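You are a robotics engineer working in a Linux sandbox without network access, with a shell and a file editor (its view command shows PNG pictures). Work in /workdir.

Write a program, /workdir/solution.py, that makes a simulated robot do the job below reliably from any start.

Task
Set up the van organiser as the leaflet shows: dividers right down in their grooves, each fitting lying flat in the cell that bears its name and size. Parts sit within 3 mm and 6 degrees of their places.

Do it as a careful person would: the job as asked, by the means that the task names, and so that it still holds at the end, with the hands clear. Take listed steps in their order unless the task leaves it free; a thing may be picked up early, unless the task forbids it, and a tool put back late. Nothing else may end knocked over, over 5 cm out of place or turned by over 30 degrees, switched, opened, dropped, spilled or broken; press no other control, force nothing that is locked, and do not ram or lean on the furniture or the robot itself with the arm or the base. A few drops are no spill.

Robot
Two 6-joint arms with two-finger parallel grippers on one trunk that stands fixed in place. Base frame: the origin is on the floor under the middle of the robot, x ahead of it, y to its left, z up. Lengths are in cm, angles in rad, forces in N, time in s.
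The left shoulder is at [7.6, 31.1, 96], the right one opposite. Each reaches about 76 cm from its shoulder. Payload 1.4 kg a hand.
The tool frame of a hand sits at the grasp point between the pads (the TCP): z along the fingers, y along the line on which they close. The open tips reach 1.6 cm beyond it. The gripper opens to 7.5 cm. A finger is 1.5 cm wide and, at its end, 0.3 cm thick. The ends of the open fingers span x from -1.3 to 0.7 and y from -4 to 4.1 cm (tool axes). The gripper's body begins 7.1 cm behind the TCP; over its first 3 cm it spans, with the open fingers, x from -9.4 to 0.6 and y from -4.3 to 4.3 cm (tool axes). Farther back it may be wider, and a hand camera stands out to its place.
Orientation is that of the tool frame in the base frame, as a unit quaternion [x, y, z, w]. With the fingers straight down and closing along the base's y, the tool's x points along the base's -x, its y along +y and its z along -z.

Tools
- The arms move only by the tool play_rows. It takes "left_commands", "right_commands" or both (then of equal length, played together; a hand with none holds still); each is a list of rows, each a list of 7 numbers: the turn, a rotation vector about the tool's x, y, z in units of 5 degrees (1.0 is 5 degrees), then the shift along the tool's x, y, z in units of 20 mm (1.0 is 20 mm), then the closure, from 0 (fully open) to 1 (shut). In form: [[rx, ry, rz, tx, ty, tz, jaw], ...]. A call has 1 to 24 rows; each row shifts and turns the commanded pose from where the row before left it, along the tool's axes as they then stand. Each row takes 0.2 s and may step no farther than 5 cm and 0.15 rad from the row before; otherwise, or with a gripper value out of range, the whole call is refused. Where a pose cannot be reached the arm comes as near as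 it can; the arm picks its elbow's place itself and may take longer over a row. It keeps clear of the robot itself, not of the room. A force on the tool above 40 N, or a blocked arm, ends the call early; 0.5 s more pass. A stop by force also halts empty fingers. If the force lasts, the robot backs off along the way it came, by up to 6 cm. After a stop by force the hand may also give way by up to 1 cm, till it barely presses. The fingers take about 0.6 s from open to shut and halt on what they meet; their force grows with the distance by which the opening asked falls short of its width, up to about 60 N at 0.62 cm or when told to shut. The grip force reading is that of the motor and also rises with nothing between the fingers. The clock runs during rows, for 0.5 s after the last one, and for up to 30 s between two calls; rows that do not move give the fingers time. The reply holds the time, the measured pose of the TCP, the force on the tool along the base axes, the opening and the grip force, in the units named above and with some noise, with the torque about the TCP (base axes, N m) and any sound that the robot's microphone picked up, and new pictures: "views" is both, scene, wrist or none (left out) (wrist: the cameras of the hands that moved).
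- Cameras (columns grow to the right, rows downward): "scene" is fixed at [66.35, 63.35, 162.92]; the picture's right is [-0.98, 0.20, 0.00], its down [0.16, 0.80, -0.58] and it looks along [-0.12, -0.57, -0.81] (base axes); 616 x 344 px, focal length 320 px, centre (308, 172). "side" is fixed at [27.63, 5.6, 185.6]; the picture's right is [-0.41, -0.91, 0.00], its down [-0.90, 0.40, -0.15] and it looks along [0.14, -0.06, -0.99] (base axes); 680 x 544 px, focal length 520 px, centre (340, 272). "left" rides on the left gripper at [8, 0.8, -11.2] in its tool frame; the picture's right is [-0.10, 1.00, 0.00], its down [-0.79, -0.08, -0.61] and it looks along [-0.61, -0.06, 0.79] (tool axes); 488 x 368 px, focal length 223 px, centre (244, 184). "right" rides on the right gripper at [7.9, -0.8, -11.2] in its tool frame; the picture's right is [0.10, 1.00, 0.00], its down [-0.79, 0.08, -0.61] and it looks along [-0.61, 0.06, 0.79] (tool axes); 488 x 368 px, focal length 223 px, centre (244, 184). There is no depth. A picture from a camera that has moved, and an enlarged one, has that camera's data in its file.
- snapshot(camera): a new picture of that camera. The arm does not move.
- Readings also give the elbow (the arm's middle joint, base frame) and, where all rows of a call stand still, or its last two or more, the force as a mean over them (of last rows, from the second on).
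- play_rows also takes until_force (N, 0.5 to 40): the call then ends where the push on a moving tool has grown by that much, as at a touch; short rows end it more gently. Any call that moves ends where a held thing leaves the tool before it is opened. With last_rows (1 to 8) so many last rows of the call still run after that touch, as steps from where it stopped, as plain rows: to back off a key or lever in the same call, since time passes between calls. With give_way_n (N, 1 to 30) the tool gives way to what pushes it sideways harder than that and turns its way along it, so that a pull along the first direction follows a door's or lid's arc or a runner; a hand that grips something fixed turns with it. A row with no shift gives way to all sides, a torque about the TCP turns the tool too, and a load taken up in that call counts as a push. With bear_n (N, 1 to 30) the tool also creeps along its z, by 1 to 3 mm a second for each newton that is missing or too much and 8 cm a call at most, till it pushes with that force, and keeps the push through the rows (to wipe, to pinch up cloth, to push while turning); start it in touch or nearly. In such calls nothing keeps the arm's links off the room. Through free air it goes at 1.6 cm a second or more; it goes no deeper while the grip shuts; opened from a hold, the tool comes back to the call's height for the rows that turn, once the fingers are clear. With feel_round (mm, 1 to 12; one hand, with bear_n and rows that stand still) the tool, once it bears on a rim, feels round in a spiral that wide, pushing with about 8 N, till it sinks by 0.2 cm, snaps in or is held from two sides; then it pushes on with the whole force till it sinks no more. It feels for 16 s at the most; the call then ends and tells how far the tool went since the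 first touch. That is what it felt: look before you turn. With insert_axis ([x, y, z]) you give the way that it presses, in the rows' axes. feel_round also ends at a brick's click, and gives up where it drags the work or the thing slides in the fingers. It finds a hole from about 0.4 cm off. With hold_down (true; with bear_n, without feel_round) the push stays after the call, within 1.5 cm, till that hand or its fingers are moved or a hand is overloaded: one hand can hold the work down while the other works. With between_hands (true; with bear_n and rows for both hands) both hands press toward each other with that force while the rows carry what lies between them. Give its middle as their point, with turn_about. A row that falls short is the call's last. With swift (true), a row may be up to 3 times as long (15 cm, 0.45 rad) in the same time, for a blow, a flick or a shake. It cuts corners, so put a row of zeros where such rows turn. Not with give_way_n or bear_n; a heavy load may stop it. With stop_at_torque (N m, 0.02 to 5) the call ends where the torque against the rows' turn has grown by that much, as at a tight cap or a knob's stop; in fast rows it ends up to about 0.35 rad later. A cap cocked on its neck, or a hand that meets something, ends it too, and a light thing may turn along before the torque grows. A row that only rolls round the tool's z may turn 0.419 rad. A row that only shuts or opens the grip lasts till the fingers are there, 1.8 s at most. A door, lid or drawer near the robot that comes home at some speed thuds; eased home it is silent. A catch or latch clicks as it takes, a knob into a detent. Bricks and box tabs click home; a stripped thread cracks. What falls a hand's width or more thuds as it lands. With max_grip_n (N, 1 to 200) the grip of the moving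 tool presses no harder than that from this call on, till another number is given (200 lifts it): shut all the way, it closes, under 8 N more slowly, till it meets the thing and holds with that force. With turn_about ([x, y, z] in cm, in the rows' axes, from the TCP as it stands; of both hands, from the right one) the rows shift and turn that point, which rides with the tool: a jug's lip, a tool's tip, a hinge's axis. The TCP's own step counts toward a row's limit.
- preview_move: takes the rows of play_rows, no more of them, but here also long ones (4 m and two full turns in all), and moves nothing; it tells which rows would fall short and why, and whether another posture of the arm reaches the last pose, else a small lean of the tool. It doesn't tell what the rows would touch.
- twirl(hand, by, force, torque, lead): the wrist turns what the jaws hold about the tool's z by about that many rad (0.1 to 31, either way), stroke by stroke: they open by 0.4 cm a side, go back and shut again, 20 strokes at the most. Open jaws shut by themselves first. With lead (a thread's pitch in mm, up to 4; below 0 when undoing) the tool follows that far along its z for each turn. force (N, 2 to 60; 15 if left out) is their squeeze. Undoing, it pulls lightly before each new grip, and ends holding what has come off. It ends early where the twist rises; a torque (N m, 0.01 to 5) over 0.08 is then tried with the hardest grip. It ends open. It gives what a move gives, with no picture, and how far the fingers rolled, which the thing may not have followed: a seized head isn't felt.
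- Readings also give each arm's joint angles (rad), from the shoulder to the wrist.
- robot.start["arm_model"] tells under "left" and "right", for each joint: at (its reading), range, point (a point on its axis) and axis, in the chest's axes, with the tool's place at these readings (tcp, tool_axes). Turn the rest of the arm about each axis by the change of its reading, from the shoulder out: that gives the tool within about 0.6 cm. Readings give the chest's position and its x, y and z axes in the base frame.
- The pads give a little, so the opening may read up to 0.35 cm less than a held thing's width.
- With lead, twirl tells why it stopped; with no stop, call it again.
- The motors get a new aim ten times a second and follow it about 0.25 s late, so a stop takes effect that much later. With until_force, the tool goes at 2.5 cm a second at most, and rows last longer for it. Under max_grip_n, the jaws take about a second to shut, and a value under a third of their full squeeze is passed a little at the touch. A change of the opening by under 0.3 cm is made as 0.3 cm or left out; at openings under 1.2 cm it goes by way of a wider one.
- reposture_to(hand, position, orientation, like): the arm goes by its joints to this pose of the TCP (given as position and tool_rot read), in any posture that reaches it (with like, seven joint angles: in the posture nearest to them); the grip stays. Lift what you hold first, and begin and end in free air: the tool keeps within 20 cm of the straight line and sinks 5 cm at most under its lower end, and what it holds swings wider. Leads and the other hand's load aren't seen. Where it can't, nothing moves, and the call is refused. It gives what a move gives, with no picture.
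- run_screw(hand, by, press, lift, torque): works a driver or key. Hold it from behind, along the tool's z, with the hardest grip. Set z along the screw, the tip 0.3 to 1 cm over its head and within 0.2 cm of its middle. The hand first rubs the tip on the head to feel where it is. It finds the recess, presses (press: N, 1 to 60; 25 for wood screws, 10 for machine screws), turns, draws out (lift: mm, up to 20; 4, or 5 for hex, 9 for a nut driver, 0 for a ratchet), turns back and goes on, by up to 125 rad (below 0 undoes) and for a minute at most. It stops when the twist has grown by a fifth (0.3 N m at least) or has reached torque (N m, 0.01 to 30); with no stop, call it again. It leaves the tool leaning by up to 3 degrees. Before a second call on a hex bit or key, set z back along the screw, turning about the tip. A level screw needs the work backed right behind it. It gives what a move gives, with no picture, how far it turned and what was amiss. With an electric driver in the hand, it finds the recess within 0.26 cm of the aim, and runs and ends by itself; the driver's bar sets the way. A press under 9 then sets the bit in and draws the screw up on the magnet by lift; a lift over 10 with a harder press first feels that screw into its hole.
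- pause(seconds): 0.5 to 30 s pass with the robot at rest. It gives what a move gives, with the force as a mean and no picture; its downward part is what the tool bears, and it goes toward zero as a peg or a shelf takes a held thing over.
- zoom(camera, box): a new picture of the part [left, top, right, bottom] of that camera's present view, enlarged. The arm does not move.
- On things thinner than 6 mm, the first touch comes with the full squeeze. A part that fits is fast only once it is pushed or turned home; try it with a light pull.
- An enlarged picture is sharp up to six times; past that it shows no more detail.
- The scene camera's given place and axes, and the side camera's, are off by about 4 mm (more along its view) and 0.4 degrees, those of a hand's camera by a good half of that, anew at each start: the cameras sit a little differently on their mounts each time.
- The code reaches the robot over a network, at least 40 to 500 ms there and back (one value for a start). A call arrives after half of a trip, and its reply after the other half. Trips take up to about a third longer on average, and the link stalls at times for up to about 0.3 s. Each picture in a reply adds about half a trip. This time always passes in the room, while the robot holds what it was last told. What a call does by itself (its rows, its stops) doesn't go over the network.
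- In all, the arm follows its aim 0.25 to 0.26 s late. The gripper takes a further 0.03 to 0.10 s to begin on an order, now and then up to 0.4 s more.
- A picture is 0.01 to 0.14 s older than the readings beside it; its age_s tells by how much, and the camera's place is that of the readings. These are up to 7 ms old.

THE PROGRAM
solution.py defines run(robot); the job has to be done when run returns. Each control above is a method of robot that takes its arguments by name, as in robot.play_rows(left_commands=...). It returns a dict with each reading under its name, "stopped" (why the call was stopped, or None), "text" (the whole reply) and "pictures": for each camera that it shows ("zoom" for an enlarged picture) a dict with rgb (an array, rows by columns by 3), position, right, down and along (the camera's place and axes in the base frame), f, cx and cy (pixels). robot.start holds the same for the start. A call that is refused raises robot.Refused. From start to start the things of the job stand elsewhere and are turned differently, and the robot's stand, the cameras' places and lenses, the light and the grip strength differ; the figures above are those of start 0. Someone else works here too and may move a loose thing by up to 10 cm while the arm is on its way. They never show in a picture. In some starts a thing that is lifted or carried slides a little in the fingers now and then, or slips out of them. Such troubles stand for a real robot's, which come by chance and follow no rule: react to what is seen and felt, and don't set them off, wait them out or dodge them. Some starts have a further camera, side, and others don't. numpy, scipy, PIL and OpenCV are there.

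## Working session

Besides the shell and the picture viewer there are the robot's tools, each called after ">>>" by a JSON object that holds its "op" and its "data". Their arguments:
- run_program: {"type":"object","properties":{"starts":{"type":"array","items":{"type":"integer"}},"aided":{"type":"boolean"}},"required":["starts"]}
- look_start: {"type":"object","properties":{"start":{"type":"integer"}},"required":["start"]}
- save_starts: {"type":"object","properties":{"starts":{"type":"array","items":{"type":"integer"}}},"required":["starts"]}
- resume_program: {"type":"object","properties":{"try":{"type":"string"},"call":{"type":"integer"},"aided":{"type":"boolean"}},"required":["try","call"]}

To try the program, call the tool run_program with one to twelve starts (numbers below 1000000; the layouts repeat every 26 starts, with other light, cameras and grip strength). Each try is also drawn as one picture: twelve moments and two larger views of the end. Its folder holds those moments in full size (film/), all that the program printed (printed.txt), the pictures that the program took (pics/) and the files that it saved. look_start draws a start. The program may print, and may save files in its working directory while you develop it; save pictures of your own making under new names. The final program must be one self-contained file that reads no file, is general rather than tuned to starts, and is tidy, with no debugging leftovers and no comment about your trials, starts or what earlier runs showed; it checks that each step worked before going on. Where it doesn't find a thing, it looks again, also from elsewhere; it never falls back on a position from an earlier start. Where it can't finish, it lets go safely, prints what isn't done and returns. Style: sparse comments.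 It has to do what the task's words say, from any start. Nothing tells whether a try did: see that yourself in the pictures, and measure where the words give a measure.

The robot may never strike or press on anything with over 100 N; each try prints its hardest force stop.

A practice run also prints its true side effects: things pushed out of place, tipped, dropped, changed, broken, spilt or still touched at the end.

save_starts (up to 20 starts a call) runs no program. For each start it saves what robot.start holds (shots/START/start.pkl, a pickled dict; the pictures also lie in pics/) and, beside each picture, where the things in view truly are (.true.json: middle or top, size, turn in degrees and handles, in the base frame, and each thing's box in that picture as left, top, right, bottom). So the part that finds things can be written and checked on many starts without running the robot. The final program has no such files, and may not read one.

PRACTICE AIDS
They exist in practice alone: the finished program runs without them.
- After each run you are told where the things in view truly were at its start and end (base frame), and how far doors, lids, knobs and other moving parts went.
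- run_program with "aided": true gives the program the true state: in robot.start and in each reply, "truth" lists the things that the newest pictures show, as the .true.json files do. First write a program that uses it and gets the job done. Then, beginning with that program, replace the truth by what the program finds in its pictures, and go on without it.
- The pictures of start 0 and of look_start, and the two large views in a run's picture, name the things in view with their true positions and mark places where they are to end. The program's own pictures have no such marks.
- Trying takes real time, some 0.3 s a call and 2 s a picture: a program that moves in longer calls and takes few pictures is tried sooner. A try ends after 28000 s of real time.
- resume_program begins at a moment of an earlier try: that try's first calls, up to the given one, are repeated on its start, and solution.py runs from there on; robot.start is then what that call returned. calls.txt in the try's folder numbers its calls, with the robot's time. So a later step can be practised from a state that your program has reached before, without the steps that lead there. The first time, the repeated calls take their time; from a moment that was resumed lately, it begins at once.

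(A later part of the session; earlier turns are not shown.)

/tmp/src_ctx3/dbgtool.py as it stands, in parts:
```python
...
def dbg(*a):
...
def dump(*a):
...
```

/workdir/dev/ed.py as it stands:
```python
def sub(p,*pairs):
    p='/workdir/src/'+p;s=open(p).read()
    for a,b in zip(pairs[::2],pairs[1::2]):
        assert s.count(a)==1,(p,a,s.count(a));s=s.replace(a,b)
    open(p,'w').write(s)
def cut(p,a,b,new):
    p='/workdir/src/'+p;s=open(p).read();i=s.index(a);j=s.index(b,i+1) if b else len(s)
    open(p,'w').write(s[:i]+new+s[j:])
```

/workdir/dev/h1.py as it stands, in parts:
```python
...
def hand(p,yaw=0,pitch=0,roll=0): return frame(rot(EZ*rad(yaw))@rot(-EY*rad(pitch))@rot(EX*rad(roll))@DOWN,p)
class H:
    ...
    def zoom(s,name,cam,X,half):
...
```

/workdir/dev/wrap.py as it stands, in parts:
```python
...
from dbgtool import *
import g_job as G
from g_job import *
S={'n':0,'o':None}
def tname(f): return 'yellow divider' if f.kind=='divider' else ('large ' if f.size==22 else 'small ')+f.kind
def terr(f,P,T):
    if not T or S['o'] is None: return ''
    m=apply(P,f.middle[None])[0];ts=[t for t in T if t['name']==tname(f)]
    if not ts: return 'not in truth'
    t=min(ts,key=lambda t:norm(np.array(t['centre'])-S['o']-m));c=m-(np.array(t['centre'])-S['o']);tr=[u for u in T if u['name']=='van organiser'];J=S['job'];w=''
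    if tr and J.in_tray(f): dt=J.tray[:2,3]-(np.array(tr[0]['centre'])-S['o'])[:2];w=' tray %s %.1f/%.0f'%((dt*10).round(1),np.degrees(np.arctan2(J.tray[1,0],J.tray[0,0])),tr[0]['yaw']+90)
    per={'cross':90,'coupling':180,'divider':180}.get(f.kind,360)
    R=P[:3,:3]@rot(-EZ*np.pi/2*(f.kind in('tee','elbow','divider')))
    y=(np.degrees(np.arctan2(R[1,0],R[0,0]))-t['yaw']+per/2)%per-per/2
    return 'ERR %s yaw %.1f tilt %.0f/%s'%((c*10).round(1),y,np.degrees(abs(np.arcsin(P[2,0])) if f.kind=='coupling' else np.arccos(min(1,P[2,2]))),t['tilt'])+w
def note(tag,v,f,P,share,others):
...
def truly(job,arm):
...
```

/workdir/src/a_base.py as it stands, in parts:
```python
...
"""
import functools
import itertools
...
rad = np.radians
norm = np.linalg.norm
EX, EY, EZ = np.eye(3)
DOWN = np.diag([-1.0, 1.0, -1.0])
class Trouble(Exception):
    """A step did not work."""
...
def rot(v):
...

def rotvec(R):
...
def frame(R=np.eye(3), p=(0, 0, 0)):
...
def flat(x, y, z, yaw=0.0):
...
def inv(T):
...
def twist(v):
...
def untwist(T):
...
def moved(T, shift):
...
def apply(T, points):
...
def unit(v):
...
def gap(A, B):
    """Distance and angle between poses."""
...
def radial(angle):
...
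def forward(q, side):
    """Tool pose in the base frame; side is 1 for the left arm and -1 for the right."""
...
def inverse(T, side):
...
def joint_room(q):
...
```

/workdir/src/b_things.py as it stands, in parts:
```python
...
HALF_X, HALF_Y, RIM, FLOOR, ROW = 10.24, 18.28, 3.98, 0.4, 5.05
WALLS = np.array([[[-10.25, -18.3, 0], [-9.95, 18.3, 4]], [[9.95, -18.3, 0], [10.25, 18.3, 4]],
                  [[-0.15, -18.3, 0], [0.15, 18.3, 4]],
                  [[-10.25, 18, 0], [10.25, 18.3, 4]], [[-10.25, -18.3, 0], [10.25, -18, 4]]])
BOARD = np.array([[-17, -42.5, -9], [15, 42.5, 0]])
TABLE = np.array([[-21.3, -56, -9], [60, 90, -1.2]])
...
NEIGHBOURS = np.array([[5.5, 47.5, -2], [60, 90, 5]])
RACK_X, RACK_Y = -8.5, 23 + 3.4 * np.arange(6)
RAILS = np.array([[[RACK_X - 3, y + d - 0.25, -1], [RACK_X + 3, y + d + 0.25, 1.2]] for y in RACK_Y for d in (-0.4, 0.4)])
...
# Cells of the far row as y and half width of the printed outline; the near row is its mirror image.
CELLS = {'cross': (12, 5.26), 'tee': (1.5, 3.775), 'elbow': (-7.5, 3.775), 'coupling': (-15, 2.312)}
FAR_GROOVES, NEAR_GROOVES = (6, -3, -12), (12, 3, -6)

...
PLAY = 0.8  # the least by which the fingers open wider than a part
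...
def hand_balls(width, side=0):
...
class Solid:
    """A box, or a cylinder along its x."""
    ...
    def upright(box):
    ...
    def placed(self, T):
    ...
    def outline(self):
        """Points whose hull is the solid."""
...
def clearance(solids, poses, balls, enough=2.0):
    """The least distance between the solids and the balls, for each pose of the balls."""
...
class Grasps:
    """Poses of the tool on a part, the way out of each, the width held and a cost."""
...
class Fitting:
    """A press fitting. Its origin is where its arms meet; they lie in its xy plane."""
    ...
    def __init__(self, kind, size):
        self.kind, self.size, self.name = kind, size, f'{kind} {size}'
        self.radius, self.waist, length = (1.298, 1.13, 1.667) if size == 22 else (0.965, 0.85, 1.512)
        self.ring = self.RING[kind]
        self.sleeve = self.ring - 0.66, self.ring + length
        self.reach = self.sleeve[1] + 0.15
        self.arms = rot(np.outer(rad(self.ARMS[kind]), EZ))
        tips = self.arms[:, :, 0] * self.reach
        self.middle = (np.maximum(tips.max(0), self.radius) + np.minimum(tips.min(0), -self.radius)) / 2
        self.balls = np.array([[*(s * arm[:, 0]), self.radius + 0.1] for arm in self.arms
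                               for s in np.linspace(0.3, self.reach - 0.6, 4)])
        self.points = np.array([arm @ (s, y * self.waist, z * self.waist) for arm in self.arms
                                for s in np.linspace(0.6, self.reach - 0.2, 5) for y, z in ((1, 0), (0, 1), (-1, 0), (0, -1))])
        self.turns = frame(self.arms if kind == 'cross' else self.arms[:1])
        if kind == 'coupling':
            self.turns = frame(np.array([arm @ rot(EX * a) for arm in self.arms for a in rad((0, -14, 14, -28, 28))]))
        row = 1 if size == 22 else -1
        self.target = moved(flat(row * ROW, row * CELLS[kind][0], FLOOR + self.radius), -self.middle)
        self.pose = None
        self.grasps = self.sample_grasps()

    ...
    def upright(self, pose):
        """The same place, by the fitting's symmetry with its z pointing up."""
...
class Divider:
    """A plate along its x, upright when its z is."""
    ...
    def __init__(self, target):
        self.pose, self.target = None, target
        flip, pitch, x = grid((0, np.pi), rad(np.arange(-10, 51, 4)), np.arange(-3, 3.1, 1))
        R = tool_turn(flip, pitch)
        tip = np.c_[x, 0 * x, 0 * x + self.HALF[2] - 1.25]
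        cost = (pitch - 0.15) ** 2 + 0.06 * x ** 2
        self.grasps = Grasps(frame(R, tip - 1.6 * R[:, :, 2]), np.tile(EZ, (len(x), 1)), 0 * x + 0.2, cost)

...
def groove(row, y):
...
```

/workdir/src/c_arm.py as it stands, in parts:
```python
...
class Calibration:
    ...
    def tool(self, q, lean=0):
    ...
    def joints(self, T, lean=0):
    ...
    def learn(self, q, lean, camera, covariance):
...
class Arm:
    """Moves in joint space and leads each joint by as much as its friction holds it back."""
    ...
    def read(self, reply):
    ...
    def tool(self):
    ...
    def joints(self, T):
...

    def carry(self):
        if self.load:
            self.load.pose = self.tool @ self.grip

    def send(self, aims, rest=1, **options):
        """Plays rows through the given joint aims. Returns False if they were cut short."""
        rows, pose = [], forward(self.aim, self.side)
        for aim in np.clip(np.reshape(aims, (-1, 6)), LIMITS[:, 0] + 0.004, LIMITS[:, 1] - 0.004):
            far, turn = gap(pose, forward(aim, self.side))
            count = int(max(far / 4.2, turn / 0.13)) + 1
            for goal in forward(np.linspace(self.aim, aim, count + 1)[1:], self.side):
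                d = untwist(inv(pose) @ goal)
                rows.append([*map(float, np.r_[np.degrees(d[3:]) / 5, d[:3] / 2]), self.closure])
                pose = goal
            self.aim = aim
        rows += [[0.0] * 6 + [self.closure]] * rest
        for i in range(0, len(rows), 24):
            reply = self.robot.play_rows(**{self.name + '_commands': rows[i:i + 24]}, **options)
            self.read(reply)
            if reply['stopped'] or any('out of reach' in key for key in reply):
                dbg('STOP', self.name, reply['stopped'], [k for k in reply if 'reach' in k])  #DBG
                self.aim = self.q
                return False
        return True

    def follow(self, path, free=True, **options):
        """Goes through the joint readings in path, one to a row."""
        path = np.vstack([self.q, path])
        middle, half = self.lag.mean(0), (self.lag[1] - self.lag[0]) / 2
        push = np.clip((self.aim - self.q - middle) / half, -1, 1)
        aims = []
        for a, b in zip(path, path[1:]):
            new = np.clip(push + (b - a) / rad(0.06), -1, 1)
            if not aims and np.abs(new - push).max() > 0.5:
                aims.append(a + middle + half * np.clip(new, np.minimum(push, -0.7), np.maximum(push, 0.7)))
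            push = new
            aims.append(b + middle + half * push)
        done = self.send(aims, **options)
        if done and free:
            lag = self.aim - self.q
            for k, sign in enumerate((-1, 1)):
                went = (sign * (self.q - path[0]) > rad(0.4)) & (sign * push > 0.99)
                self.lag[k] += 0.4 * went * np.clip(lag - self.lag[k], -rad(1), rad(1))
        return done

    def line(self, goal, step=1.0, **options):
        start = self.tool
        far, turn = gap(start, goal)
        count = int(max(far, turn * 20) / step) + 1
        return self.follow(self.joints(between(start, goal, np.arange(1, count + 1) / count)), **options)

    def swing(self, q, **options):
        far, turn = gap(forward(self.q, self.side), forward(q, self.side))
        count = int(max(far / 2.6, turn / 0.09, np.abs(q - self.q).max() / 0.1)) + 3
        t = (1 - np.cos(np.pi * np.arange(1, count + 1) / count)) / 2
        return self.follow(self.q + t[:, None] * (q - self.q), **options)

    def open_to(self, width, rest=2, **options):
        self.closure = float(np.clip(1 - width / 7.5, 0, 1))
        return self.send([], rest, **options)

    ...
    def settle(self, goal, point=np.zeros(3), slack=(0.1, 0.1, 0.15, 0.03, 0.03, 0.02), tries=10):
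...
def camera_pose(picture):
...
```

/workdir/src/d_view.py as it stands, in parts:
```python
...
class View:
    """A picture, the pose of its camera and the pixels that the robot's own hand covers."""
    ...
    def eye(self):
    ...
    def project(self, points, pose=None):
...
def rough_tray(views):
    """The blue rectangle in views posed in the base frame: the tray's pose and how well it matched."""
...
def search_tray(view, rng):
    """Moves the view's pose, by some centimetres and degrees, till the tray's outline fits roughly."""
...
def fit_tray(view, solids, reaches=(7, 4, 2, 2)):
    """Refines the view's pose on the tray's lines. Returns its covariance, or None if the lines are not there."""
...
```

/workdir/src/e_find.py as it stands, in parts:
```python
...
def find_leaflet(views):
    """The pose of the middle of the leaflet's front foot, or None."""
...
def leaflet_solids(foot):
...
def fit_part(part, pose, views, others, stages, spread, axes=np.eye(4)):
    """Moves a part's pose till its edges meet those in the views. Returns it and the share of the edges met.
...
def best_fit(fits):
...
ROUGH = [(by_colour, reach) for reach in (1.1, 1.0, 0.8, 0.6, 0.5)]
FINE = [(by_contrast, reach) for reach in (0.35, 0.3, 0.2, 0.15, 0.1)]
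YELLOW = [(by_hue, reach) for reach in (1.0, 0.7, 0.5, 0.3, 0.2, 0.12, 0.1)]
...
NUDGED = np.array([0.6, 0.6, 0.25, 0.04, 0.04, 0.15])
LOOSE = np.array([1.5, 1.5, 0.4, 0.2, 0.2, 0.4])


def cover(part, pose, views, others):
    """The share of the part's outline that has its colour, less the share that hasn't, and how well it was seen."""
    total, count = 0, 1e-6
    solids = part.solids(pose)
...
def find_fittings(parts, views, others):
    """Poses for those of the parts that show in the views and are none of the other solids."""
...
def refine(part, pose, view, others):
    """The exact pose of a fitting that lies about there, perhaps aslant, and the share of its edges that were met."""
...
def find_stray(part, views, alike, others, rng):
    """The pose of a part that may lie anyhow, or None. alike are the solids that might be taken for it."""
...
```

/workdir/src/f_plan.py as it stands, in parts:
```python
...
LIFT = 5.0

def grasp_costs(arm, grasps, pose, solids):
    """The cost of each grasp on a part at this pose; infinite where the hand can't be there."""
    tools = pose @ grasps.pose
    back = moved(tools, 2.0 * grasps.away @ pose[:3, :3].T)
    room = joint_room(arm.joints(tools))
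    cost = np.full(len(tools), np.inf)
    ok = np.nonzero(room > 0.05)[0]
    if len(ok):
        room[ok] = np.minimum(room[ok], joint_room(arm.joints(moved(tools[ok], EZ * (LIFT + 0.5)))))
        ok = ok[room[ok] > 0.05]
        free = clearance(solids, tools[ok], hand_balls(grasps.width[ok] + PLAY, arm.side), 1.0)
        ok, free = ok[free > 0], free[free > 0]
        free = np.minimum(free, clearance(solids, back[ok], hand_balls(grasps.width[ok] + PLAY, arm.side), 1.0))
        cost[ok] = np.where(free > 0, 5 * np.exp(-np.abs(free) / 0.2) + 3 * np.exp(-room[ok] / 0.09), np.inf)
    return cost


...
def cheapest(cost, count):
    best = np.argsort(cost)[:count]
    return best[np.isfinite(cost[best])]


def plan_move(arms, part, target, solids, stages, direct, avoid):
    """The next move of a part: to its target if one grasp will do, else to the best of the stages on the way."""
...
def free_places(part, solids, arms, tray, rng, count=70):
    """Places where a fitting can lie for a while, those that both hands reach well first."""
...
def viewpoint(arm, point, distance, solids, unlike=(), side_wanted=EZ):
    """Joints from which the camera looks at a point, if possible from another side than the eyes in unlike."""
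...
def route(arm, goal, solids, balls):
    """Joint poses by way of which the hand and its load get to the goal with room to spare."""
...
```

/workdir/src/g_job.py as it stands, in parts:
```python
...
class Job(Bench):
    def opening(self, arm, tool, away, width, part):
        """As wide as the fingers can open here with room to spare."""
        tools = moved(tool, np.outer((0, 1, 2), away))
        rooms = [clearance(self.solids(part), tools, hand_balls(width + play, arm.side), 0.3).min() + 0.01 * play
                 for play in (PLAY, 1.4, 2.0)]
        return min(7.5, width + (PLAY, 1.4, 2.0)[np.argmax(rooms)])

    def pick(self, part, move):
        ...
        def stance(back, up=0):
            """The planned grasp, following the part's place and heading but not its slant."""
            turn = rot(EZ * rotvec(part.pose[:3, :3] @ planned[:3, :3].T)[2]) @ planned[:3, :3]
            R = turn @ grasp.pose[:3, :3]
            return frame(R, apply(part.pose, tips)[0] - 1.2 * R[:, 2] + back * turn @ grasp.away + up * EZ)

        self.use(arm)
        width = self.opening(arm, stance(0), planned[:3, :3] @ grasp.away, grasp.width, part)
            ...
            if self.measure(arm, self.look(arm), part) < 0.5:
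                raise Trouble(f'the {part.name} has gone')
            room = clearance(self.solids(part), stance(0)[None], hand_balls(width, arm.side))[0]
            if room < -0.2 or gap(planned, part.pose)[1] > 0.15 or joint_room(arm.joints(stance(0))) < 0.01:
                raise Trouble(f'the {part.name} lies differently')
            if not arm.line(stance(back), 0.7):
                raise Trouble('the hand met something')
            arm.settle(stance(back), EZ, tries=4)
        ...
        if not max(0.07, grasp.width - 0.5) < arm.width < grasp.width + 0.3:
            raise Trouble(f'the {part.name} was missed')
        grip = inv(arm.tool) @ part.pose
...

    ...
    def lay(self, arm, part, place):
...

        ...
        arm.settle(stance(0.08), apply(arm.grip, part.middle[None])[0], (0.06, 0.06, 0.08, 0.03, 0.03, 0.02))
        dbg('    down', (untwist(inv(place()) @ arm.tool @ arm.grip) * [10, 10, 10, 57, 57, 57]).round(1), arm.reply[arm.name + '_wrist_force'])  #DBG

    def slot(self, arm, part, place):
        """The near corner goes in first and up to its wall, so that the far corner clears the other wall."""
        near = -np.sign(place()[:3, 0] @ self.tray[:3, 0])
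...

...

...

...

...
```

```bash
cd /workdir/src; cat > g_look.py <<'E'
from e_find import *  #DEV
from f_plan import *  #DEV

# ---------------------------------------------------------------- getting about and looking

class Bench:
    """The two arms, what they have seen and how they get about."""

    def __init__(self, robot):
        self.robot, self.rng = robot, np.random.default_rng(0)
        pictures = robot.start['pictures']
        tray, _ = rough_tray([View(p, camera_pose(p)) for name, p in pictures.items() if name in ('scene', 'side')])
        self.arms = [Arm(robot, name, inv(tray)) for name in ('left', 'right')]
        self.dividers = [Divider(groove(row, y)) for row, ys in GROOVES.items() for y in ys]
        self.fittings = [Fitting(kind, size) for size in (22, 15) for kind in CELLS]
        self.parts = self.dividers + self.fittings
        self.fixed = [Solid.upright(box) for box in (BOARD, TABLE, NEIGHBOURS, *RAILS)]
        self.walls = [Solid.upright(box) for box in (*WALLS, [[-10, -18, 0], [10, 18, FLOOR]])]
        self.tray, self.slide = np.eye(4), np.zeros(3)
        self.unseen = [Solid.upright([[-22, -56, 0], [24, 50, 5]])]
        self.leaflet = [Solid.upright([[18, -40, 0], [45, 40, 30]])]
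        self.busy = None

    def other(self, arm):
        return self.arms[arm is self.arms[0]]

    @staticmethod
    def shapes(parts, but=None):
        return [s for p in parts if p is not but and p.pose is not None for s in p.solids(p.pose)]

    def solids(self, but=None):
        return self.fixed + self.leaflet + [wall.placed(self.tray) for wall in self.walls] + self.shapes(self.parts, but)

    def obstacles(self, arm):
        return self.solids(arm.load) + self.other(arm).solids() + self.unseen * any(p.pose is None for p in self.parts)

    def in_tray(self, pose):
        return pose is not None and (np.abs((inv(self.tray) @ pose)[:2, 3]) < (HALF_X, HALF_Y)).all()

    def shift_tray(self, tray):
        for part in self.parts:
            if self.in_tray(part.pose):
                part.pose = tray @ inv(self.tray) @ part.pose
        self.tray = tray
        for arm in self.arms:
            arm.carry()

    def park(self, arm):
        goal = inverse(frame(DOWN, (23, 48 * arm.side, 100)), arm.side)
        if np.abs(goal - arm.q).max() > 0.1:
            self.travel(arm, goal)

    def use(self, arm):
        self.park(self.other(arm))
        self.busy = arm

    def travel(self, arm, goal):
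        balls, load = hand_balls(max(arm.width, 7.5 * (1 - arm.closure)), arm.side), arm.load
        if load:
            balls = np.r_[hand_balls(arm.width, arm.side), np.c_[apply(arm.grip, load.balls[:, :3]), load.balls[:, 3]]]
        for q in route(arm, goal, self.obstacles(arm), balls):
            arm.swing(q)

    def look(self, arm):
        """A picture from the hand. Where it shows the tray, that corrects the arm's model and the tray's place."""
        arm.send([], 1, views='wrist')
        model, picture, back = arm.model, arm.reply['pictures'][arm.name], inv(self.tray)
        guess = back @ arm.tool @ model.mount
        view = View(picture, guess, model.mount, arm.width)
        solids = self.walls[:-1] + [s.placed(back) for s in self.shapes(self.parts) + self.other(arm).solids()]
        covariance = fit_tray(view, solids) if model.sights else None
        for _ in range(3 * (len(model.sights) < 4)):
            if covariance is None:
                view.pose = guess
                search_tray(view, self.rng)
                covariance = fit_tray(view, solids)
        if covariance is not None:
            dbg('      look', arm.name, ((self.tray @ view.pose @ inv(model.mount))[:3, 3] - arm.tool[:3, 3]) * 10, view.quality)  #DBG
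            steps = twist(np.eye(6)[[0, 1, 5]] * 1e-4)
            G = untwist(inv(view.pose) @ steps @ view.pose).T * 1e4 * self.slide
            x, y, yaw = self.slide * (G.T @ model.learn(arm.q, arm.lean, self.tray @ view.pose, covariance + G @ G.T))
            self.shift_tray(self.tray @ flat(x, y, 0, yaw))
        else: dbg('      look', arm.name, 'no tray', getattr(view, 'quality', ''))  #DBG
        view = View(picture, arm.tool @ model.mount, model.mount, arm.width, self.tray)
        view.picture = picture; view.truth = arm.reply.get('truth'); view.width = arm.width; watch_truth(view.truth)  #DBG
        return view

    def look_closely(self, arm, part):
        """An enlarged picture of where the part is thought to be."""
        view = self.look(arm)
        uv = view.project(np.vstack([s.outline() for s in part.solids(part.pose)]))
        low, high = np.clip([uv.min(0), uv.max(0)], 0, view.size)
        margin = 1.3 * view.f / norm(part.pose[:3, 3] - view.eye)
        half = view.size * np.clip((((high - low) / 2 + margin) / view.size).max(), 1 / 12, 1 / 2)
        middle = np.clip((low + high) / 2, half, view.size - half)
        reply = self.robot.zoom(camera=arm.name, box=[int(round(v)) for v in np.r_[middle - half, middle + half]])
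        close = View(reply['pictures']['zoom'], view.pose, view.mount, arm.width, self.tray)
        close.picture = reply['pictures']['zoom']; close.truth = view.truth; close.width = arm.width  #DBG
        return close

    def aim(self, arms, point, distances, unlike=(), side=EZ):
        """Brings the camera of the first of the arms that can to look at a point. Returns that arm, or None."""
        for arm, distance in itertools.product(arms, distances):
            q = viewpoint(arm, point, distance, self.obstacles(arm), unlike, side)
            if q is not None:
                if not self.other(arm).load:
                    self.use(arm)
                arm.closure = 1.0
                self.travel(arm, q)
                return arm
        return None

    def nearest(self, point):
        return sorted(self.arms, key=lambda arm: norm(arm.shoulder - point) - 8 * (arm is self.busy))

    def calibrate(self, arm):
        """Looks at the tray from several sides till the arm's model is good."""
        eyes = []
        for x, y, distance in ((-3, 3, 33), (-4, 8, 26), (0, -2, 28), (-5, 9, 22), (2, 6, 24), (-4, 2, 22), (0, 0, 32),
                               (-5, 12, 30), (-5, -4, 30), (0, 8, 28)):
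            if len(arm.model.sights) < 6 and self.aim([arm], np.array([x, y * arm.side, 0.0]), [distance], eyes):
                eyes.append(self.look(arm).eye)
        if len(arm.model.sights) < 4:
            raise Trouble('the tray was not found')

    def sweep(self, arm, earlier=()):
        """Pictures of this arm's half of the bench."""
        spots = (-13, 10), (-11, 35), (12, 36), (13, 22), (-2, 46), (15, 0)
        eyes = [view.eye for view in earlier]
        return [self.look(arm) for x, y in spots if self.aim([arm], np.array([x, y * arm.side, 0.0]), [31], eyes)]

    def survey(self):
        views = []
        for arm in self.arms[::-1]:
            self.calibrate(arm)
            views += self.sweep(arm)
        self.slide = np.array([1.0, 1.0, 0.05])
        foot = find_leaflet(views)
        if foot is not None:
            self.leaflet = leaflet_solids(foot)
        for divider, y in zip(self.dividers, RACK_Y):
            slot = flat(RACK_X, y, Divider.HALF[2])
            dbg('rack', cover(divider, slot, views, self.fixed))  #DBG
            divider.pose = slot if cover(divider, slot, views, self.fixed)[0] > 0.3 else None
        for part, pose in find_fittings(self.fittings, views, self.solids()).items():
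            part.pose = pose

    def inspect(self, part):
        """Takes a close look at a part and corrects its pose; False if it isn't about there."""
        middle = apply(part.pose, part.middle[None])[0]
        sides = [EZ, EZ]
        if part.kind == 'divider':
            sides = unit(EZ + np.outer((0.6, -0.6), part.pose[:3, 1] * [1, 1, 0]))
        views, best = [], (part.pose, 0.0)
        for side in sides:
            if part.kind != 'divider' and best[1] > 0.78:
                break
            arm = self.aim(self.nearest(middle), middle, (22, 19, 27, 33), [view.eye for view in views], side)
            if arm:
                views.append(self.look_closely(arm, part))
                if part.kind != 'divider':
                    best = best_fit([best, refine(part, part.pose, views[-1], self.solids(part))])
        if part.kind == 'divider':
            best = best_fit(fit_part(part, part.pose, views, self.solids(part), stages + YELLOW[:5], TOPPLED)
                            for stages in ([], ROUGH))
        for view in views: note('inspect', view, part, *best, self.solids(part))  #DBG
        if best[1] > 0.5:
            part.pose = part.upright(best[0])
        return best[1] > 0.5

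    def search(self, part):
        """Looks for a part, first round where it last was and then all over the bench, twice."""
        views = []
        for wide in (False, True, True)[part.pose is None:]:
            last, part.pose = part.pose, None
            if wide:
                for arm in self.nearest(np.zeros(3)):
                    views += self.sweep(arm, views)
            else:
                middle = last[:3, 3] * [1, 1, 0]
                for out in radial(np.arange(5) * 2 * np.pi / 5)[0]:
                    arm = self.aim(self.nearest(middle), middle + 3 * out, (30, 25, 35), [v.eye for v in views], unit(EZ + 0.5 * out))
                    views += [self.look(arm)] if arm else []
            for other in self.parts:
                if other.pose is not None:
                    share, weight = cover(other, other.pose, views, self.solids(other))
                    dbg('    cover', other.name, share, weight)  #DBG
                    other.pose = None if weight > 0.5 and share < -0.1 else other.pose
            kin = self.dividers if part.kind == 'divider' else sorted(self.fittings, key=area, reverse=True)
            dump('search', [(v.picture, v.pose, v.mount, v.width, v.tray) for v in views], views[-1].truth, part.name, [(p.name, p.pose) for p in self.parts], self.tray, self.leaflet)  #DBG
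            for stray in kin:
                if stray.pose is None:
                    alike = self.fixed[2:] * (part.kind != 'divider') + self.leaflet + self.shapes(kin)
                    stray.pose = find_stray(stray, views, alike, self.solids(), self.rng)
            if part.pose is not None and self.inspect(part):
                return True
        part.pose = None
        return False
E
cat > h_job.py <<'E'
from g_look import *  #DEV

# ---------------------------------------------------------------- the job

class Job(Bench):
    def opening(self, arm, tool, away, width, part):
        """As wide as the fingers can open here with room to spare."""
        tools = moved(tool, np.outer((0, 1, 2), away))
        rooms = [clearance(self.solids(part), tools, hand_balls(width + play, arm.side), 0.3).min() + 0.01 * play
                 for play in (PLAY, 1.4, 2.0)]
        return min(7.5, width + (PLAY, 1.4, 2.0)[np.argmax(rooms)])

    def home_in(self, arm, part):
        """Corrects the pose of a part that the hand is about to take."""
        view, others = self.look_closely(arm, part), self.solids(part)
        if part.kind == 'divider':
            pose, share = fit_part(part, part.pose, [view], others, YELLOW, EDGE_ON)
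        else:
            pose, share = best_fit(fit_part(part, part.pose, [view], others, s, NUDGED) for s in (FINE, ROUGH[2:] + FINE))
        note('home', view, part, pose, share, others)  #DBG
        if share < 0.4:
            raise Trouble(f'the {part.name} has gone')
        part.pose = pose

    def pick(self, part, move):
        arm, grasp, planned = move.arm, move.grasp, part.pose
        tips = apply(grasp.pose, 1.2 * EZ[None])

        def stance(back, up=0):
            """The planned grasp, following the part's place and heading but not its slant."""
            turn = rot(EZ * rotvec(part.pose[:3, :3] @ planned[:3, :3].T)[2]) @ planned[:3, :3]
            R = turn @ grasp.pose[:3, :3]
            return frame(R, apply(part.pose, tips)[0] - 1.2 * R[:, 2] + back * turn @ grasp.away + up * EZ)

        self.use(arm)
        width = self.opening(arm, stance(0), planned[:3, :3] @ grasp.away, grasp.width, part)
        arm.closure = 1 - width / 7.5
        self.travel(arm, arm.joints(stance(2.5, 2.5)))
        for back in (2.5, 0):
            self.home_in(arm, part)
            room = clearance(self.solids(part), stance(0)[None], hand_balls(width, arm.side))[0]
            if room < -0.2 or gap(planned, part.pose)[1] > 0.15 or joint_room(arm.joints(stance(0))) < 0.01:
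                raise Trouble(f'the {part.name} lies differently')
            arm.line(stance(back), 0.7)
            arm.settle(stance(back), EZ, tries=4)
        dbg('    at', (untwist(inv(stance(0)) @ arm.tool) * [10, 10, 10, 57, 57, 57]).round(1))  #DBG
        if gap(arm.tool, stance(0))[0] > 0.6:
            raise Trouble('the hand met something')
        arm.open_to(0)
        dbg('    shut', arm.width, grasp.width, (untwist(inv(stance(0)) @ arm.tool) * [10, 10, 10, 57, 57, 57]).round(1))  #DBG
        if not max(0.07, grasp.width - 0.5) < arm.width < grasp.width + 0.3:
            arm.open_to(width)
            raise Trouble(f'the {part.name} was missed')
        grip = inv(arm.tool) @ part.pose
        arm.take(part, moved(grip, -EY * apply(grip, tips)[0, 1]))
        self.rise(arm)

    def rise(self, arm):
        """Straight up, till the fingers and what they hold are over the tray's rim."""
        part = arm.load
        lowest = min(s.bounds[0, 2] for s in part.solids(part.pose)) if part else arm.tool[2, 3] - 1.6
        if lowest < FLOOR + LIFT:
            arm.line(moved(arm.tool, EZ * max(1.5, FLOOR + LIFT - lowest)))

    def check_grip(self, arm):
        """Sees how the part now sits in the fingers; a divider is seen from the side, by the other hand."""
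        part, helper = arm.load, self.other(arm)
        if part.kind == 'divider':
            self.look(arm)
            view, others = self.look_closely(helper, part), self.solids(part) + arm.solids()
            tries = [(stages + YELLOW[2:], IN_PLANE) for stages in ([], ROUGH)]
        else:
            view, others = self.look_closely(arm, part), self.solids(part)
            tries = [(FINE, GRIPPED), (ROUGH[2:] + FINE, 3 * GRIPPED)]
        fits = [fit_part(part, part.pose, [view], others, *how, inv(arm.grip) @ flat(0, 0, 1.2)) for how in tries]
        pose, share = fits[fits[1][1] > fits[0][1] + 0.08]
        note('grip', view, part, pose, share, others)  #DBG
        if share > 0.4:
            arm.take(part, inv(arm.tool) @ pose)

    def lay(self, arm, part, place):
        def stance(up):
            return moved(place() @ inv(arm.grip), up * EZ)

        arm.line(stance(0.9), 0.7)
        self.check_grip(arm)
        arm.line(stance(0.1), 0.5)
        arm.settle(stance(0.08), apply(arm.grip, part.middle[None])[0], (0.06, 0.06, 0.08, 0.03, 0.03, 0.02))
        dbg('    down', (untwist(inv(place()) @ part.pose) * [10, 10, 10, 57, 57, 57]).round(1), arm.reply[arm.name + '_wrist_force'])  #DBG
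        if part.pose[2, 3] > place()[2, 3] + 0.6:
            raise Trouble(f'the {part.name} does not go down')

    def slot(self, arm, part, place):
        """The near corner goes in first and up to its wall, so that the far corner clears the other wall."""
        near = -np.sign(place()[:3, 0] @ self.tray[:3, 0])
        corners = Divider.HALF * [[near, 0, -1], [-near, 0, -1]]

        def stance(depth, shift, lean):
            turn = frame(rot(EY * near * rad(lean)), corners[0] + [near * shift, 0, RIM - FLOOR - depth])
            return place() @ turn @ flat(*-corners[0]) @ inv(arm.grip)

        arm.line(stance(-0.5, -0.2, 5), 0.5)
        self.check_grip(arm)
        point = apply(arm.grip, corners)[0]
        arm.settle(stance(-0.3, -0.2, 5), point, (0.08, 0.06, 0.15, 0.03, 0.012, 0.012))
        for depth, shift, lean, tries in ((0.4, -0.2, 5, 2), (0.42, 0.12, 5, 2), (1.3, 0.18, 5, 0), (2.3, 0.2, 0, 0)):
            goal = stance(depth, shift, lean)
            arm.line(goal, 0.3, free=False)
            arm.settle(goal, point, (0.12, 0.15, 0.12, 0.04, 0.02, 0.02), tries)
            short = apply(arm.tool, point[None])[0] - apply(goal, point[None])[0]
            dbg('    slot', depth, (short * 10).round(1), (untwist(inv(goal) @ arm.tool)[3:] * 57).round(1), arm.reply[arm.name + '_wrist_force'], truly(self, arm))  #DBG
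            if depth < 2 and (short[2] > 0.7 or abs(short[1]) > 0.3):
                raise Trouble('the divider is not in its groove')
        self.check_grip(arm)
        ends = apply(inv(place()) @ part.pose, corners) - corners
        dbg('    ends', ends.ravel() * 10)  #DBG
        if np.abs(ends[:, 1]).max() > 0.3 or ends[:, 2].max() > 2.6:
            raise Trouble('the divider is not in its groove')

    def stages(self, part, cells=True):
        """Places where a part can wait."""
        if part.kind != 'divider':
            places = free_places(part, self.solids(part), self.arms, self.tray, self.rng)
            return [place for place in places if cells or not self.in_tray(place)]
        places = self.tray @ np.array([groove(-1, y) for y in SPARE_GROOVES])
        return places[clearance(self.shapes(self.parts, part), places, part.balls) > 0.5]

    def place_for_grip(self, arm, grasp, places):
        """The best of the places for the held part as it sits in the fingers, or None."""
        part = arm.load
        held = Grasps(inv(arm.grip)[None], grasp.away[None], np.array([grasp.width - 0.4]), 0)
        options = [place @ turn for place in places for turn in part.turns]
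        solids = self.solids(part)
        best = cheapest([grasp_costs(arm, held, moved(place, 0.15 * EZ), solids, 0.01)[0] for place in options], 1)
        return options[best[0]] if len(best) else None

    def place(self, part, move):
        """Sets the held part down as planned or, if that won't work, wherever it can wait."""
        arm, spot, tray = move.arm, move.place, move.tray

        def place():
            return self.tray @ inv(tray) @ spot if self.in_tray(spot) else spot

        for attempt in range(7):
            try:
                if attempt > 3 or self.place_for_grip(arm, move.grasp, [place()]) is None:
                    spare = self.place_for_grip(arm, move.grasp, self.stages(part))
                    spot, tray = (spot, tray) if spare is None else (spare, self.tray)
                    self.use(arm)
                self.travel(arm, arm.joints(moved(place() @ inv(arm.grip), (LIFT + 0.3) * EZ)))
                if part.kind == 'divider':
                    side = unit(EZ - 1.1 * arm.side * self.tray[:3, 1])
                    self.aim([self.other(arm)], place()[:3, 3] + 3.5 * EZ, (29, 33, 38, 25), side=side)
                self.check_grip(arm)
                if self.place_for_grip(arm, move.grasp, [place()]) is None and attempt < 2:
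                    raise Trouble(f'the {part.name} has slid in the fingers')
                (self.slot if part.kind == 'divider' else self.lay)(arm, part, place)
                break
            except Trouble as trouble:
                dbg('TROUBLE placing', part.name, trouble)  #DBG
                if not arm.holding:
                    raise trouble
                self.rise(arm)
        else:
            raise Trouble(f'the {part.name} could not be set down')
        away = place()[:3, :3] @ move.grasp.away
        arm.load, part.pose = None, place()
        arm.open_to(self.opening(arm, arm.tool, away, move.grasp.width, part))
        arm.line(moved(arm.tool, 2.5 * away), 0.7)
        self.rise(arm)

    def let_go(self):
        """Lowers whatever is held till it touches, opens and brings the hands up."""
        for arm in self.arms:
            with contextlib.suppress(Trouble):
                if arm.holding:
                    steps = moved(arm.tool, -np.outer(np.arange(0.25, 25, 0.25), EZ))
                    free = clearance(self.solids(arm.load), steps @ arm.grip, arm.load.balls) > 0
                    arm.line(steps[free.argmin()], 0.5, free=False)
            with contextlib.suppress(Trouble):
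                if arm.load:
                    arm.load = None
                    arm.open_to(arm.width + PLAY)
                self.rise(arm)

    def shift(self, part, direct=True):
        """One pick and place, towards the part's target."""
        def avoid(arm, grasps):
            return sum(4 * np.exp(-norm(grasps.pose[:, :3, :3] - pose[:3, :3], axis=(1, 2)) / 0.4)
                       for failed, pose in part.failed if failed is arm)

        move = plan_move(self.arms, part, self.tray @ part.target, self.solids(part), self.stages(part, direct), direct, avoid)
        if move.arm is None:
            raise Trouble(f'the hands cannot get at the {part.name}')
        move.tray = self.tray
        dbg('PUT', part.name, move.arm.name, round(move.cost, 1), 'from', part.pose[:3, 3].round(1), 'to', move.place[:3, 3].round(1), 'w', move.grasp.width, 'z', (part.pose @ move.grasp.pose)[:3, 2], max(a.reply['clock'] for a in self.arms))  #DBG
        part.failed.append((move.arm, move.grasp.pose))
        self.pick(part, move)
        self.place(part, move)
        part.failed.pop()

    def in_place(self, part, share=1.0):
        """Whether a part is within that share of the allowed error."""
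        if part.pose is None:
            return False
        targets = self.tray @ part.target @ part.turns
        target = targets[gap(targets, part.pose)[1].argmin()]
        off = apply(inv(target) @ part.pose, part.middle[None])[0] - part.middle
        dbg('    off', part.name, off * 10, np.degrees(gap(target, part.pose)[1]))  #DBG
        if part.kind == 'divider':
            return np.abs(off[1:]).max() < 0.3 * share and gap(target, part.pose)[1] < rad(6)
        return norm(off[:2]) < 0.3 * share and off[2] < 0.4 and gap(target, part.pose)[1] < rad(6) * share

    def locate(self, part):
        return (part.pose is not None and self.inspect(part)) or self.search(part)

    def set_aside(self, part):
        for _ in range(3):
            try:
                return self.locate(part) and self.shift(part, direct=False)
            except Trouble as trouble:
                dbg('TROUBLE', part.name, trouble)  #DBG
                self.let_go()

    def put(self, part):
        """Looks and moves by turns till the part is seen in its place. Returns how many moves it began."""
        for moves in range(9):
            try:
                if not self.locate(part) or self.in_place(part, 0.6 if moves < 4 else 0.85) or moves == 8:
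                    break
                target = self.tray @ part.target
                for other in self.parts:
                    if other is not part and clearance(self.shapes([other]), target[None], part.balls)[0] < 0:
                        self.set_aside(other)
                self.shift(part)
            except Trouble as trouble:
                dbg('TROUBLE', part.name, trouble)  #DBG
                self.let_go()
        return moves

    def work(self):
        self.survey()
        for part in self.fittings:
            if part.kind == 'coupling' and self.locate(part) and abs(part.pose[2, 0]) > 0.1:
                self.set_aside(part)
        for _ in range(4):
            dbg('ROUND')  #DBG
            if not sum(self.put(part) for part in self.parts):
                break

    def finish(self):
        self.let_go()
        for arm in self.arms:
            with contextlib.suppress(Trouble):
                self.park(arm)
        left = [part.name for part in self.parts if not self.in_place(part)]
        print('Not in place: ' + ', '.join(left) if left else 'All dividers and fittings are in place.')


def run(robot):
    job = Job(robot)
    try:
        job.work()
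    except Trouble as trouble:
        print(f'Stopped: {trouble}.')
    job.finish()
E
rm g_job.py; cd ../dev; python3 - <<'E'
from ed import *
sub('a_base.py','import functools','import contextlib\nimport functools')
sub('b_things.py','FAR_GROOVES, NEAR_GROOVES = (6, -3, -12), (12, 3, -6)','GROOVES, SPARE_GROOVES = {1: (-12, -3, 6), -1: (-6, 3, 12)}, (9, 6, 0, -3, -9)',
"        self.pose = None\n        self.grasps = self.sample","        self.pose, self.failed = None, []\n        self.grasps = self.sample",
"self.pose, self.target = None, target","self.pose, self.target, self.failed = None, target, []")
sub('e_find.py',"LOOSE = np.array([1.5, 1.5, 0.4, 0.2, 0.2, 0.4])\n","""LOOSE = np.array([1.5, 1.5, 0.4, 0.2, 0.2, 0.4])
GRIPPED = np.array([0.3, 0.1, 0.3, 0.05, 0.15, 0.04])
TOPPLED = np.array([0.5, 0.8, 0.8, 0.15, 0.15, 0.15])
EDGE_ON = np.array([0.08, 0.4, 0.08, 0.03, 0.008, 0.03])
IN_PLANE = np.array([1.0, 0.02, 1.0, 0.005, 0.25, 0.003])
""")
sub('f_plan.py','def grasp_costs(arm, grasps, pose, solids):','def grasp_costs(arm, grasps, pose, solids, spare=0.05):',
"ok = np.nonzero(room > 0.05)[0]","ok = np.nonzero(room > spare)[0]","ok = ok[room[ok] > 0.05]","ok = ok[room[ok] > spare]",
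"    return best[np.isfinite(cost[best])]","    return best[np.isfinite(np.take(cost, best))]")
sub('c_arm.py','''    def carry(self):
        if self.load:
            self.load.pose = self.tool @ self.grip
''','''    def take(self, part, grip):
        self.load, self.grip, self.held_width = part, grip, self.width
        self.carry()

    def carry(self):
        if self.load:
            self.load.pose = self.tool @ self.grip
''',
'''Plays rows through the given joint aims. Returns False if they were cut short.''','''Plays rows through the given joint aims.''',
'''            reply = self.robot.play_rows(**{self.name + '_commands': rows[i:i + 24]}, **options)
            self.read(reply)
            if reply['stopped'] or any('out of reach' in key for key in reply):
                dbg('STOP', self.name, reply['stopped'], [k for k in reply if 'reach' in k])  #DBG
                self.aim = self.q
                return False
        return True
''','''            reply = self.robot.play_rows(**{self.name + '_commands': rows[i:i + 24]}, **options)
            self.read(reply)
            self.carry()
            if reply['stopped'] or any('out of reach' in key for key in reply):
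                dbg('STOP', self.name, reply['stopped'], reply['text'])  #DBG
                self.aim = self.q
                raise Trouble('the arm was stopped')
            if self.load and not self.holding:
                dbg('LOST', self.name, reply['text'])  #DBG
                self.aim = self.aim if i + 24 >= len(rows) else marks[i + 23]
                raise Trouble(f'the {self.load.name} has slipped out')
''',
"rows, pose = [], forward(self.aim, self.side)","rows, marks, pose = [], [], forward(self.aim, self.side)",
'''            for goal in forward(np.linspace(self.aim, aim, count + 1)[1:], self.side):
''','''            marks += list(np.linspace(self.aim, aim, count + 1)[1:])
            for goal in forward(np.array(marks[-count:]), self.side):
''',
"self.aim = self.aim if i + 24 >= len(rows) else marks[i + 23]","self.aim = marks[i + 23] if i + 24 < len(marks) else self.aim",
'''        done = self.send(aims, **options)
        if done and free:
''','''        self.send(aims, **options)
        if free:
''','''-rad(1), rad(1))
        return done
''','''-rad(1), rad(1))
''',"        return self.follow(self.joints(between","        self.follow(self.joints(between",
"        return self.follow(self.q + t","        self.follow(self.q + t",
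"        return self.send([], rest, **options)","        self.send([], rest, **options)")
s=open('wrap.py').read()
s=s.replace('import g_job as G\nfrom g_job import *','from h_job import *').replace('J.in_tray(f)','J.in_tray(P)')
s+='''
LAST={}
def watch_truth(T):
    """Logs things that moved without being held."""
    if not T: return
    J=S['job'];held=[tname(a.load) for a in J.arms if a.load]
    for name in {t['name'] for t in T}:
        ts=[t for t in T if t['name']==name]
        if 'div' in name: continue
        c=np.array(ts[0]['centre'])
        if name in LAST and name not in held and norm(c-LAST[name][0])>0.35 and not LAST[name][1]: dbg('MOVED',name,LAST[name][0]-S['o'],'->',c-S['o'],ts[0].get('tilt'),ts[0].get('yaw'))
        LAST[name]=c,name in held
builtins.watch_truth=watch_truth
'''
open('wrap.py','w').write(s)
E
cd /workdir; python3 -c "import solution"; rm -rf __pycache__; python3 -m pyflakes src/*.py 2>&1 | grep -v "may be undefined\|unable to detect" | head
```

```text
python3.13: No module named pyflakes
```

>>> {"op": "run_program", "data": {"starts": [4,9], "aided": true}}

```text
start 4: the program crashed; ended at 238 s after 95 calls; force stops 0; side effects: van divider is still touched; picture: runs/015_start4/film.png
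truly, at the start (base frame, cm): large cross middle [41.9, -33.0, 74.5], turned -25.0 degrees; yellow divider middle [47.8, 37.0, 75.0], turned -90.0 degrees; large tee middle [54.3, -43.5, 74.5], turned 79.0 degrees; yellow divider middle [47.8, 33.6, 75.0], turned -90.0 degrees; large elbow middle [68.2, 23.8, 74.5], turned 106.0 degrees; yellow divider middle [47.8, 30.2, 75.0], turned -90.0 degrees; large coupling middle [46.5, -43.9, 74.5], turned -80.0 degrees; small coupling middle [65.9, 29.9, 74.2], turned 35.0 degrees; yellow divider middle [47.8, 26.8, 75.0], turned -90.0 degrees; small elbow middle [72.6, -37.7, 73.7], turned -6.0 degrees; yellow divider middle [47.8, 23.4, 75.0], turned -90.0 degrees; small tee middle [65.8, -39.5, 74.2], turned -82.0 degrees; yellow divider middle [47.8, 20.0, 75.0], turned -90.0 degrees; small cross middle [38.3, -12.2, 73.8], turned 136.0 degrees; van organiser middle [56.3, -3.0, 75.2], turned -90.0 degrees; organiser kit board middle [55.3, -3.0, 73.2], turned -90.0 degrees
truly, at the end (base frame, cm): large cross middle [41.9, -33.0, 74.5], turned -25.0 degrees; yellow divider middle [47.8, 37.0, 75.0], turned -90.0 degrees; large tee middle [54.3, -43.5, 74.5], turned 79.0 degrees; yellow divider middle [47.8, 33.6, 75.0], turned -90.0 degrees; large elbow middle [68.2, 23.8, 74.5], turned 106.0 degrees; yellow divider middle [47.8, 30.2, 75.0], turned -90.0 degrees; large coupling middle [46.5, -43.9, 74.5], turned -80.0 degrees; small coupling middle [65.9, 29.9, 74.2], turned 35.0 degrees; yellow divider middle [47.8, 26.8, 75.0], turned -90.0 degrees; small elbow middle [72.6, -37.7, 73.7], turned -6.0 degrees; yellow divider middle [47.8, 23.4, 75.0], turned -90.0 degrees; small tee middle [65.8, -39.5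, 74.2], turned -82.0 degrees; yellow divider middle [51.7, 6.2, 80.8], turned -89.0 degrees; small cross middle [38.3, -12.2, 73.8], turned 136.0 degrees; van organiser middle [56.3, -3.0, 75.2], turned -90.0 degrees; organiser kit board middle [55.3, -3.0, 73.2], turned -90.0 degrees
Traceback (most recent call last):
  File "/workdir/src/h_job.py", line 263, in run
    job.work()
    ~~~~~~~~^^
  File "/workdir/src/h_job.py", line 248, in work
    if not sum(self.put(part) for part in self.parts):
           ~~~^^^^^^^^^^^^^^^^^^^^^^^^^^^^^^^^^^^^^^^
  File "/workdir/src/h_job.py", line 248, in <genexpr>
    if not sum(self.put(part) for part in self.parts):
               ~~~~~~~~^^^^^^
  File "/workdir/src/h_job.py", line 235, in put
    self.shift(part)
    ~~~~~~~~~~^^^^^^
  File "/workdir/src/h_job.py", line 199, in shift
    self.place(part, move)
    ~~~~~~~~~~^^^^^^^^^^^^
  File "/workdir/src/h_job.py", line 154, in place
    self.check_grip(arm)
    ~~~~~~~~~~~~~~~^^^^^
  File "/workdir/src/h_job.py", line 76, in check_grip
    pose, share = fits[fits[1][1] > fits[0][1] + 0.08]
                  ~~~~^^^^^^^^^^^^^^^^^^^^^^^^^^^^^^^^
TypeError: list indices must be integers or slices, not numpy.bool

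start 9: the program crashed; ended at 196 s after 83 calls; force stops 0; side effects: van large coupling is still touched; picture: runs/015_start9/film.png
truly, at the start (base frame, cm): large cross middle [43.3, -29.2, 74.5], turned -40.0 degrees; yellow divider middle [47.8, 37.0, 75.0], turned -90.0 degrees; large tee middle [50.9, -40.7, 74.5], turned -155.0 degrees; yellow divider middle [47.8, 33.6, 75.0], turned -90.0 degrees; large elbow middle [61.1, 26.2, 74.5], turned 152.0 degrees; yellow divider middle [47.8, 30.2, 75.0], turned -90.0 degrees; large coupling middle [38.2, -39.2, 74.2], turned -159.0 degrees; small coupling middle [69.4, 31.2, 74.2], turned -3.0 degrees; yellow divider middle [47.8, 26.8, 75.0], turned -90.0 degrees; small elbow middle [65.6, -33.2, 74.2], turned -12.0 degrees; yellow divider middle [47.8, 23.4, 75.0], turned -90.0 degrees; small tee middle [75.3, -33.2, 73.0], turned 12.0 degrees; yellow divider middle [47.8, 20.0, 75.0], turned -90.0 degrees; small cross middle [60.8, -41.7, 74.2], turned -179.0 degrees; blue thermometer middle [64.8, 47.4, 74.3], turned -90.0 degrees
truly, at the end (base frame, cm): large cross middle [43.3, -29.2, 74.5], turned -40.0 degrees; yellow divider middle [47.8, 37.0, 75.0], turned -90.0 degrees; large tee middle [50.9, -40.7, 74.5], turned -155.0 degrees; yellow divider middle [47.8, 33.6, 75.0], turned -90.0 degrees; large elbow middle [61.1, 26.2, 74.5], turned 152.0 degrees; yellow divider middle [47.8, 30.2, 75.0], turned -90.0 degrees; large coupling middle [41.7, -39.8, 79.8], turned -134.0 degrees; small coupling middle [69.4, 31.2, 74.2], turned -3.0 degrees; yellow divider middle [47.8, 26.8, 75.0], turned -90.0 degrees; small elbow middle [65.6, -33.2, 74.2], turned -12.0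 degrees; yellow divider middle [47.8, 23.4, 75.0], turned -90.0 degrees; small tee middle [75.3, -33.2, 73.0], turned 12.0 degrees; yellow divider middle [47.8, 20.0, 75.0], turned -90.0 degrees; small cross middle [60.8, -41.7, 74.2], turned -179.0 degrees; van organiser middle [56.3, -3.0, 75.2], turned -90.0 degrees; organiser kit board middle [55.3, -3.0, 73.2], turned -90.0 degrees
Traceback (most recent call last):
  File "/workdir/src/h_job.py", line 263, in run
    job.work()
    ~~~~~~~~^^
  File "/workdir/src/h_job.py", line 245, in work
    self.set_aside(part)
    ~~~~~~~~~~~~~~^^^^^^
  File "/workdir/src/h_job.py", line 220, in set_aside
    return self.locate(part) and self.shift(part, direct=False)
                                 ~~~~~~~~~~^^^^^^^^^^^^^^^^^^^^
  File "/workdir/src/h_job.py", line 199, in shift
    self.place(part, move)
    ~~~~~~~~~~^^^^^^^^^^^^
  File "/workdir/src/h_job.py", line 154, in place
    self.check_grip(arm)
    ~~~~~~~~~~~~~~~^^^^^
  File "/workdir/src/h_job.py", line 76, in check_grip
    pose, share = fits[fits[1][1] > fits[0][1] + 0.08]
                  ~~~~^^^^^^^^^^^^^^^^^^^^^^^^^^^^^^^^
TypeError: list indices must be integers or slices, not numpy.bool
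```

```bash
cd /workdir/dev; python3 - <<'E'
from ed import *
sub('h_job.py',"pose, share = fits[fits[1][1] > fits[0][1] + 0.08]","pose, share = fits[1] if fits[1][1] > fits[0][1] + 0.08 else fits[0]")
E
grep -v "   look" ../runs/015_start4/log.txt | tail -22 | cut -c1-170
```

```text
rack (np.float64(-0.12380912467187163), np.float64(2.6354288122878704))
rack (np.float64(0.04205316824893619), np.float64(2.778024764625783))
spots [[-14.5 -30.2   1.3  28.2  22.4  17.   13.6  23.7  17.8  12.6   9.4]
 [ -2.2 -40.8   1.3  12.9  21.3  16.8  12.6  13.7  16.8  12.    8.6]
 [-18.   -9.1   0.2  16.9  12.9  10.8  10.1  19.5  15.7  12.3   9.5]
 [  9.7 -36.9   1.   -1.8   6.9   7.8   7.1   8.   14.5  10.2   8.6]
 [ 12.3  27.    1.3  -1.8  -1.4  14.1   9.4  -1.3   8.1  12.9   8.6]
 [-10.  -41.1   1.3  -1.8  -1.4   7.1  12.4  -1.3  -1.    8.1   9.5]
 [ 16.8 -34.9   0.   -1.8  -1.4   4.7   5.   -1.3   4.7   9.9   6.2]
 [  9.8  33.1   1.   -1.8  -1.4  -1.   -0.8  -1.3  -1.   -0.7   3.9]]
    1 inspect coupling 22 0.77 d [-0.1 -1.8  0.1 -1.2  0.2 -0.4] ERR [-0.1 -1.3  0.1] yaw 0.3 tilt 0/0
    2 inspect coupling 22 0.77 d [-0.1 -1.8  0.1 -1.2  0.2 -0.4] ERR [-0.1 -1.3  0.1] yaw 0.3 tilt 0/0
    3 inspect coupling 15 0.86 d [-1.3 -0.1  0.1 -3.2  0.1 -6.5] ERR [ 1.2  1.1 -0.2] yaw 0.3 tilt 0/102
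ROUND
    4 inspect divider 0.82 d [-1.   0.7  0.3 -0.3  0.6 -0. ] ERR [-1.   0.7  0.3] yaw -0.0 tilt 1/0
    5 inspect divider 0.82 d [-1.   0.7  0.3 -0.3  0.6 -0. ] ERR [-1.   0.7  0.3] yaw -0.0 tilt 1/0
    off divider [-135.67  349.9    -3.72] 0.634
PUT divider left 1.4 from [-8.6 23.1  1.8] to [-5.2  9.1  2.2] w 0.2 z [ 0.3  -0.   -0.95] 212.1
    6 home divider 0.59 d [ 0.7  0.1  0.8  0.1 -0.1 -0.1] ERR [-0.3  0.7  1.1] yaw -0.1 tilt 0/0
    7 home divider 0.71 d [0.5 0.1 0.1 0.2 0.3 0.1] ERR [0.2 0.8 1.1] yaw -0.1 tilt 1/0
    at [-0.6  0.2 -0.5 -0.1 -0.2  0.1]
    shut 0.13 0.2 [-0.4  0.3 -0.  -0.  -0.2  0. ]
```

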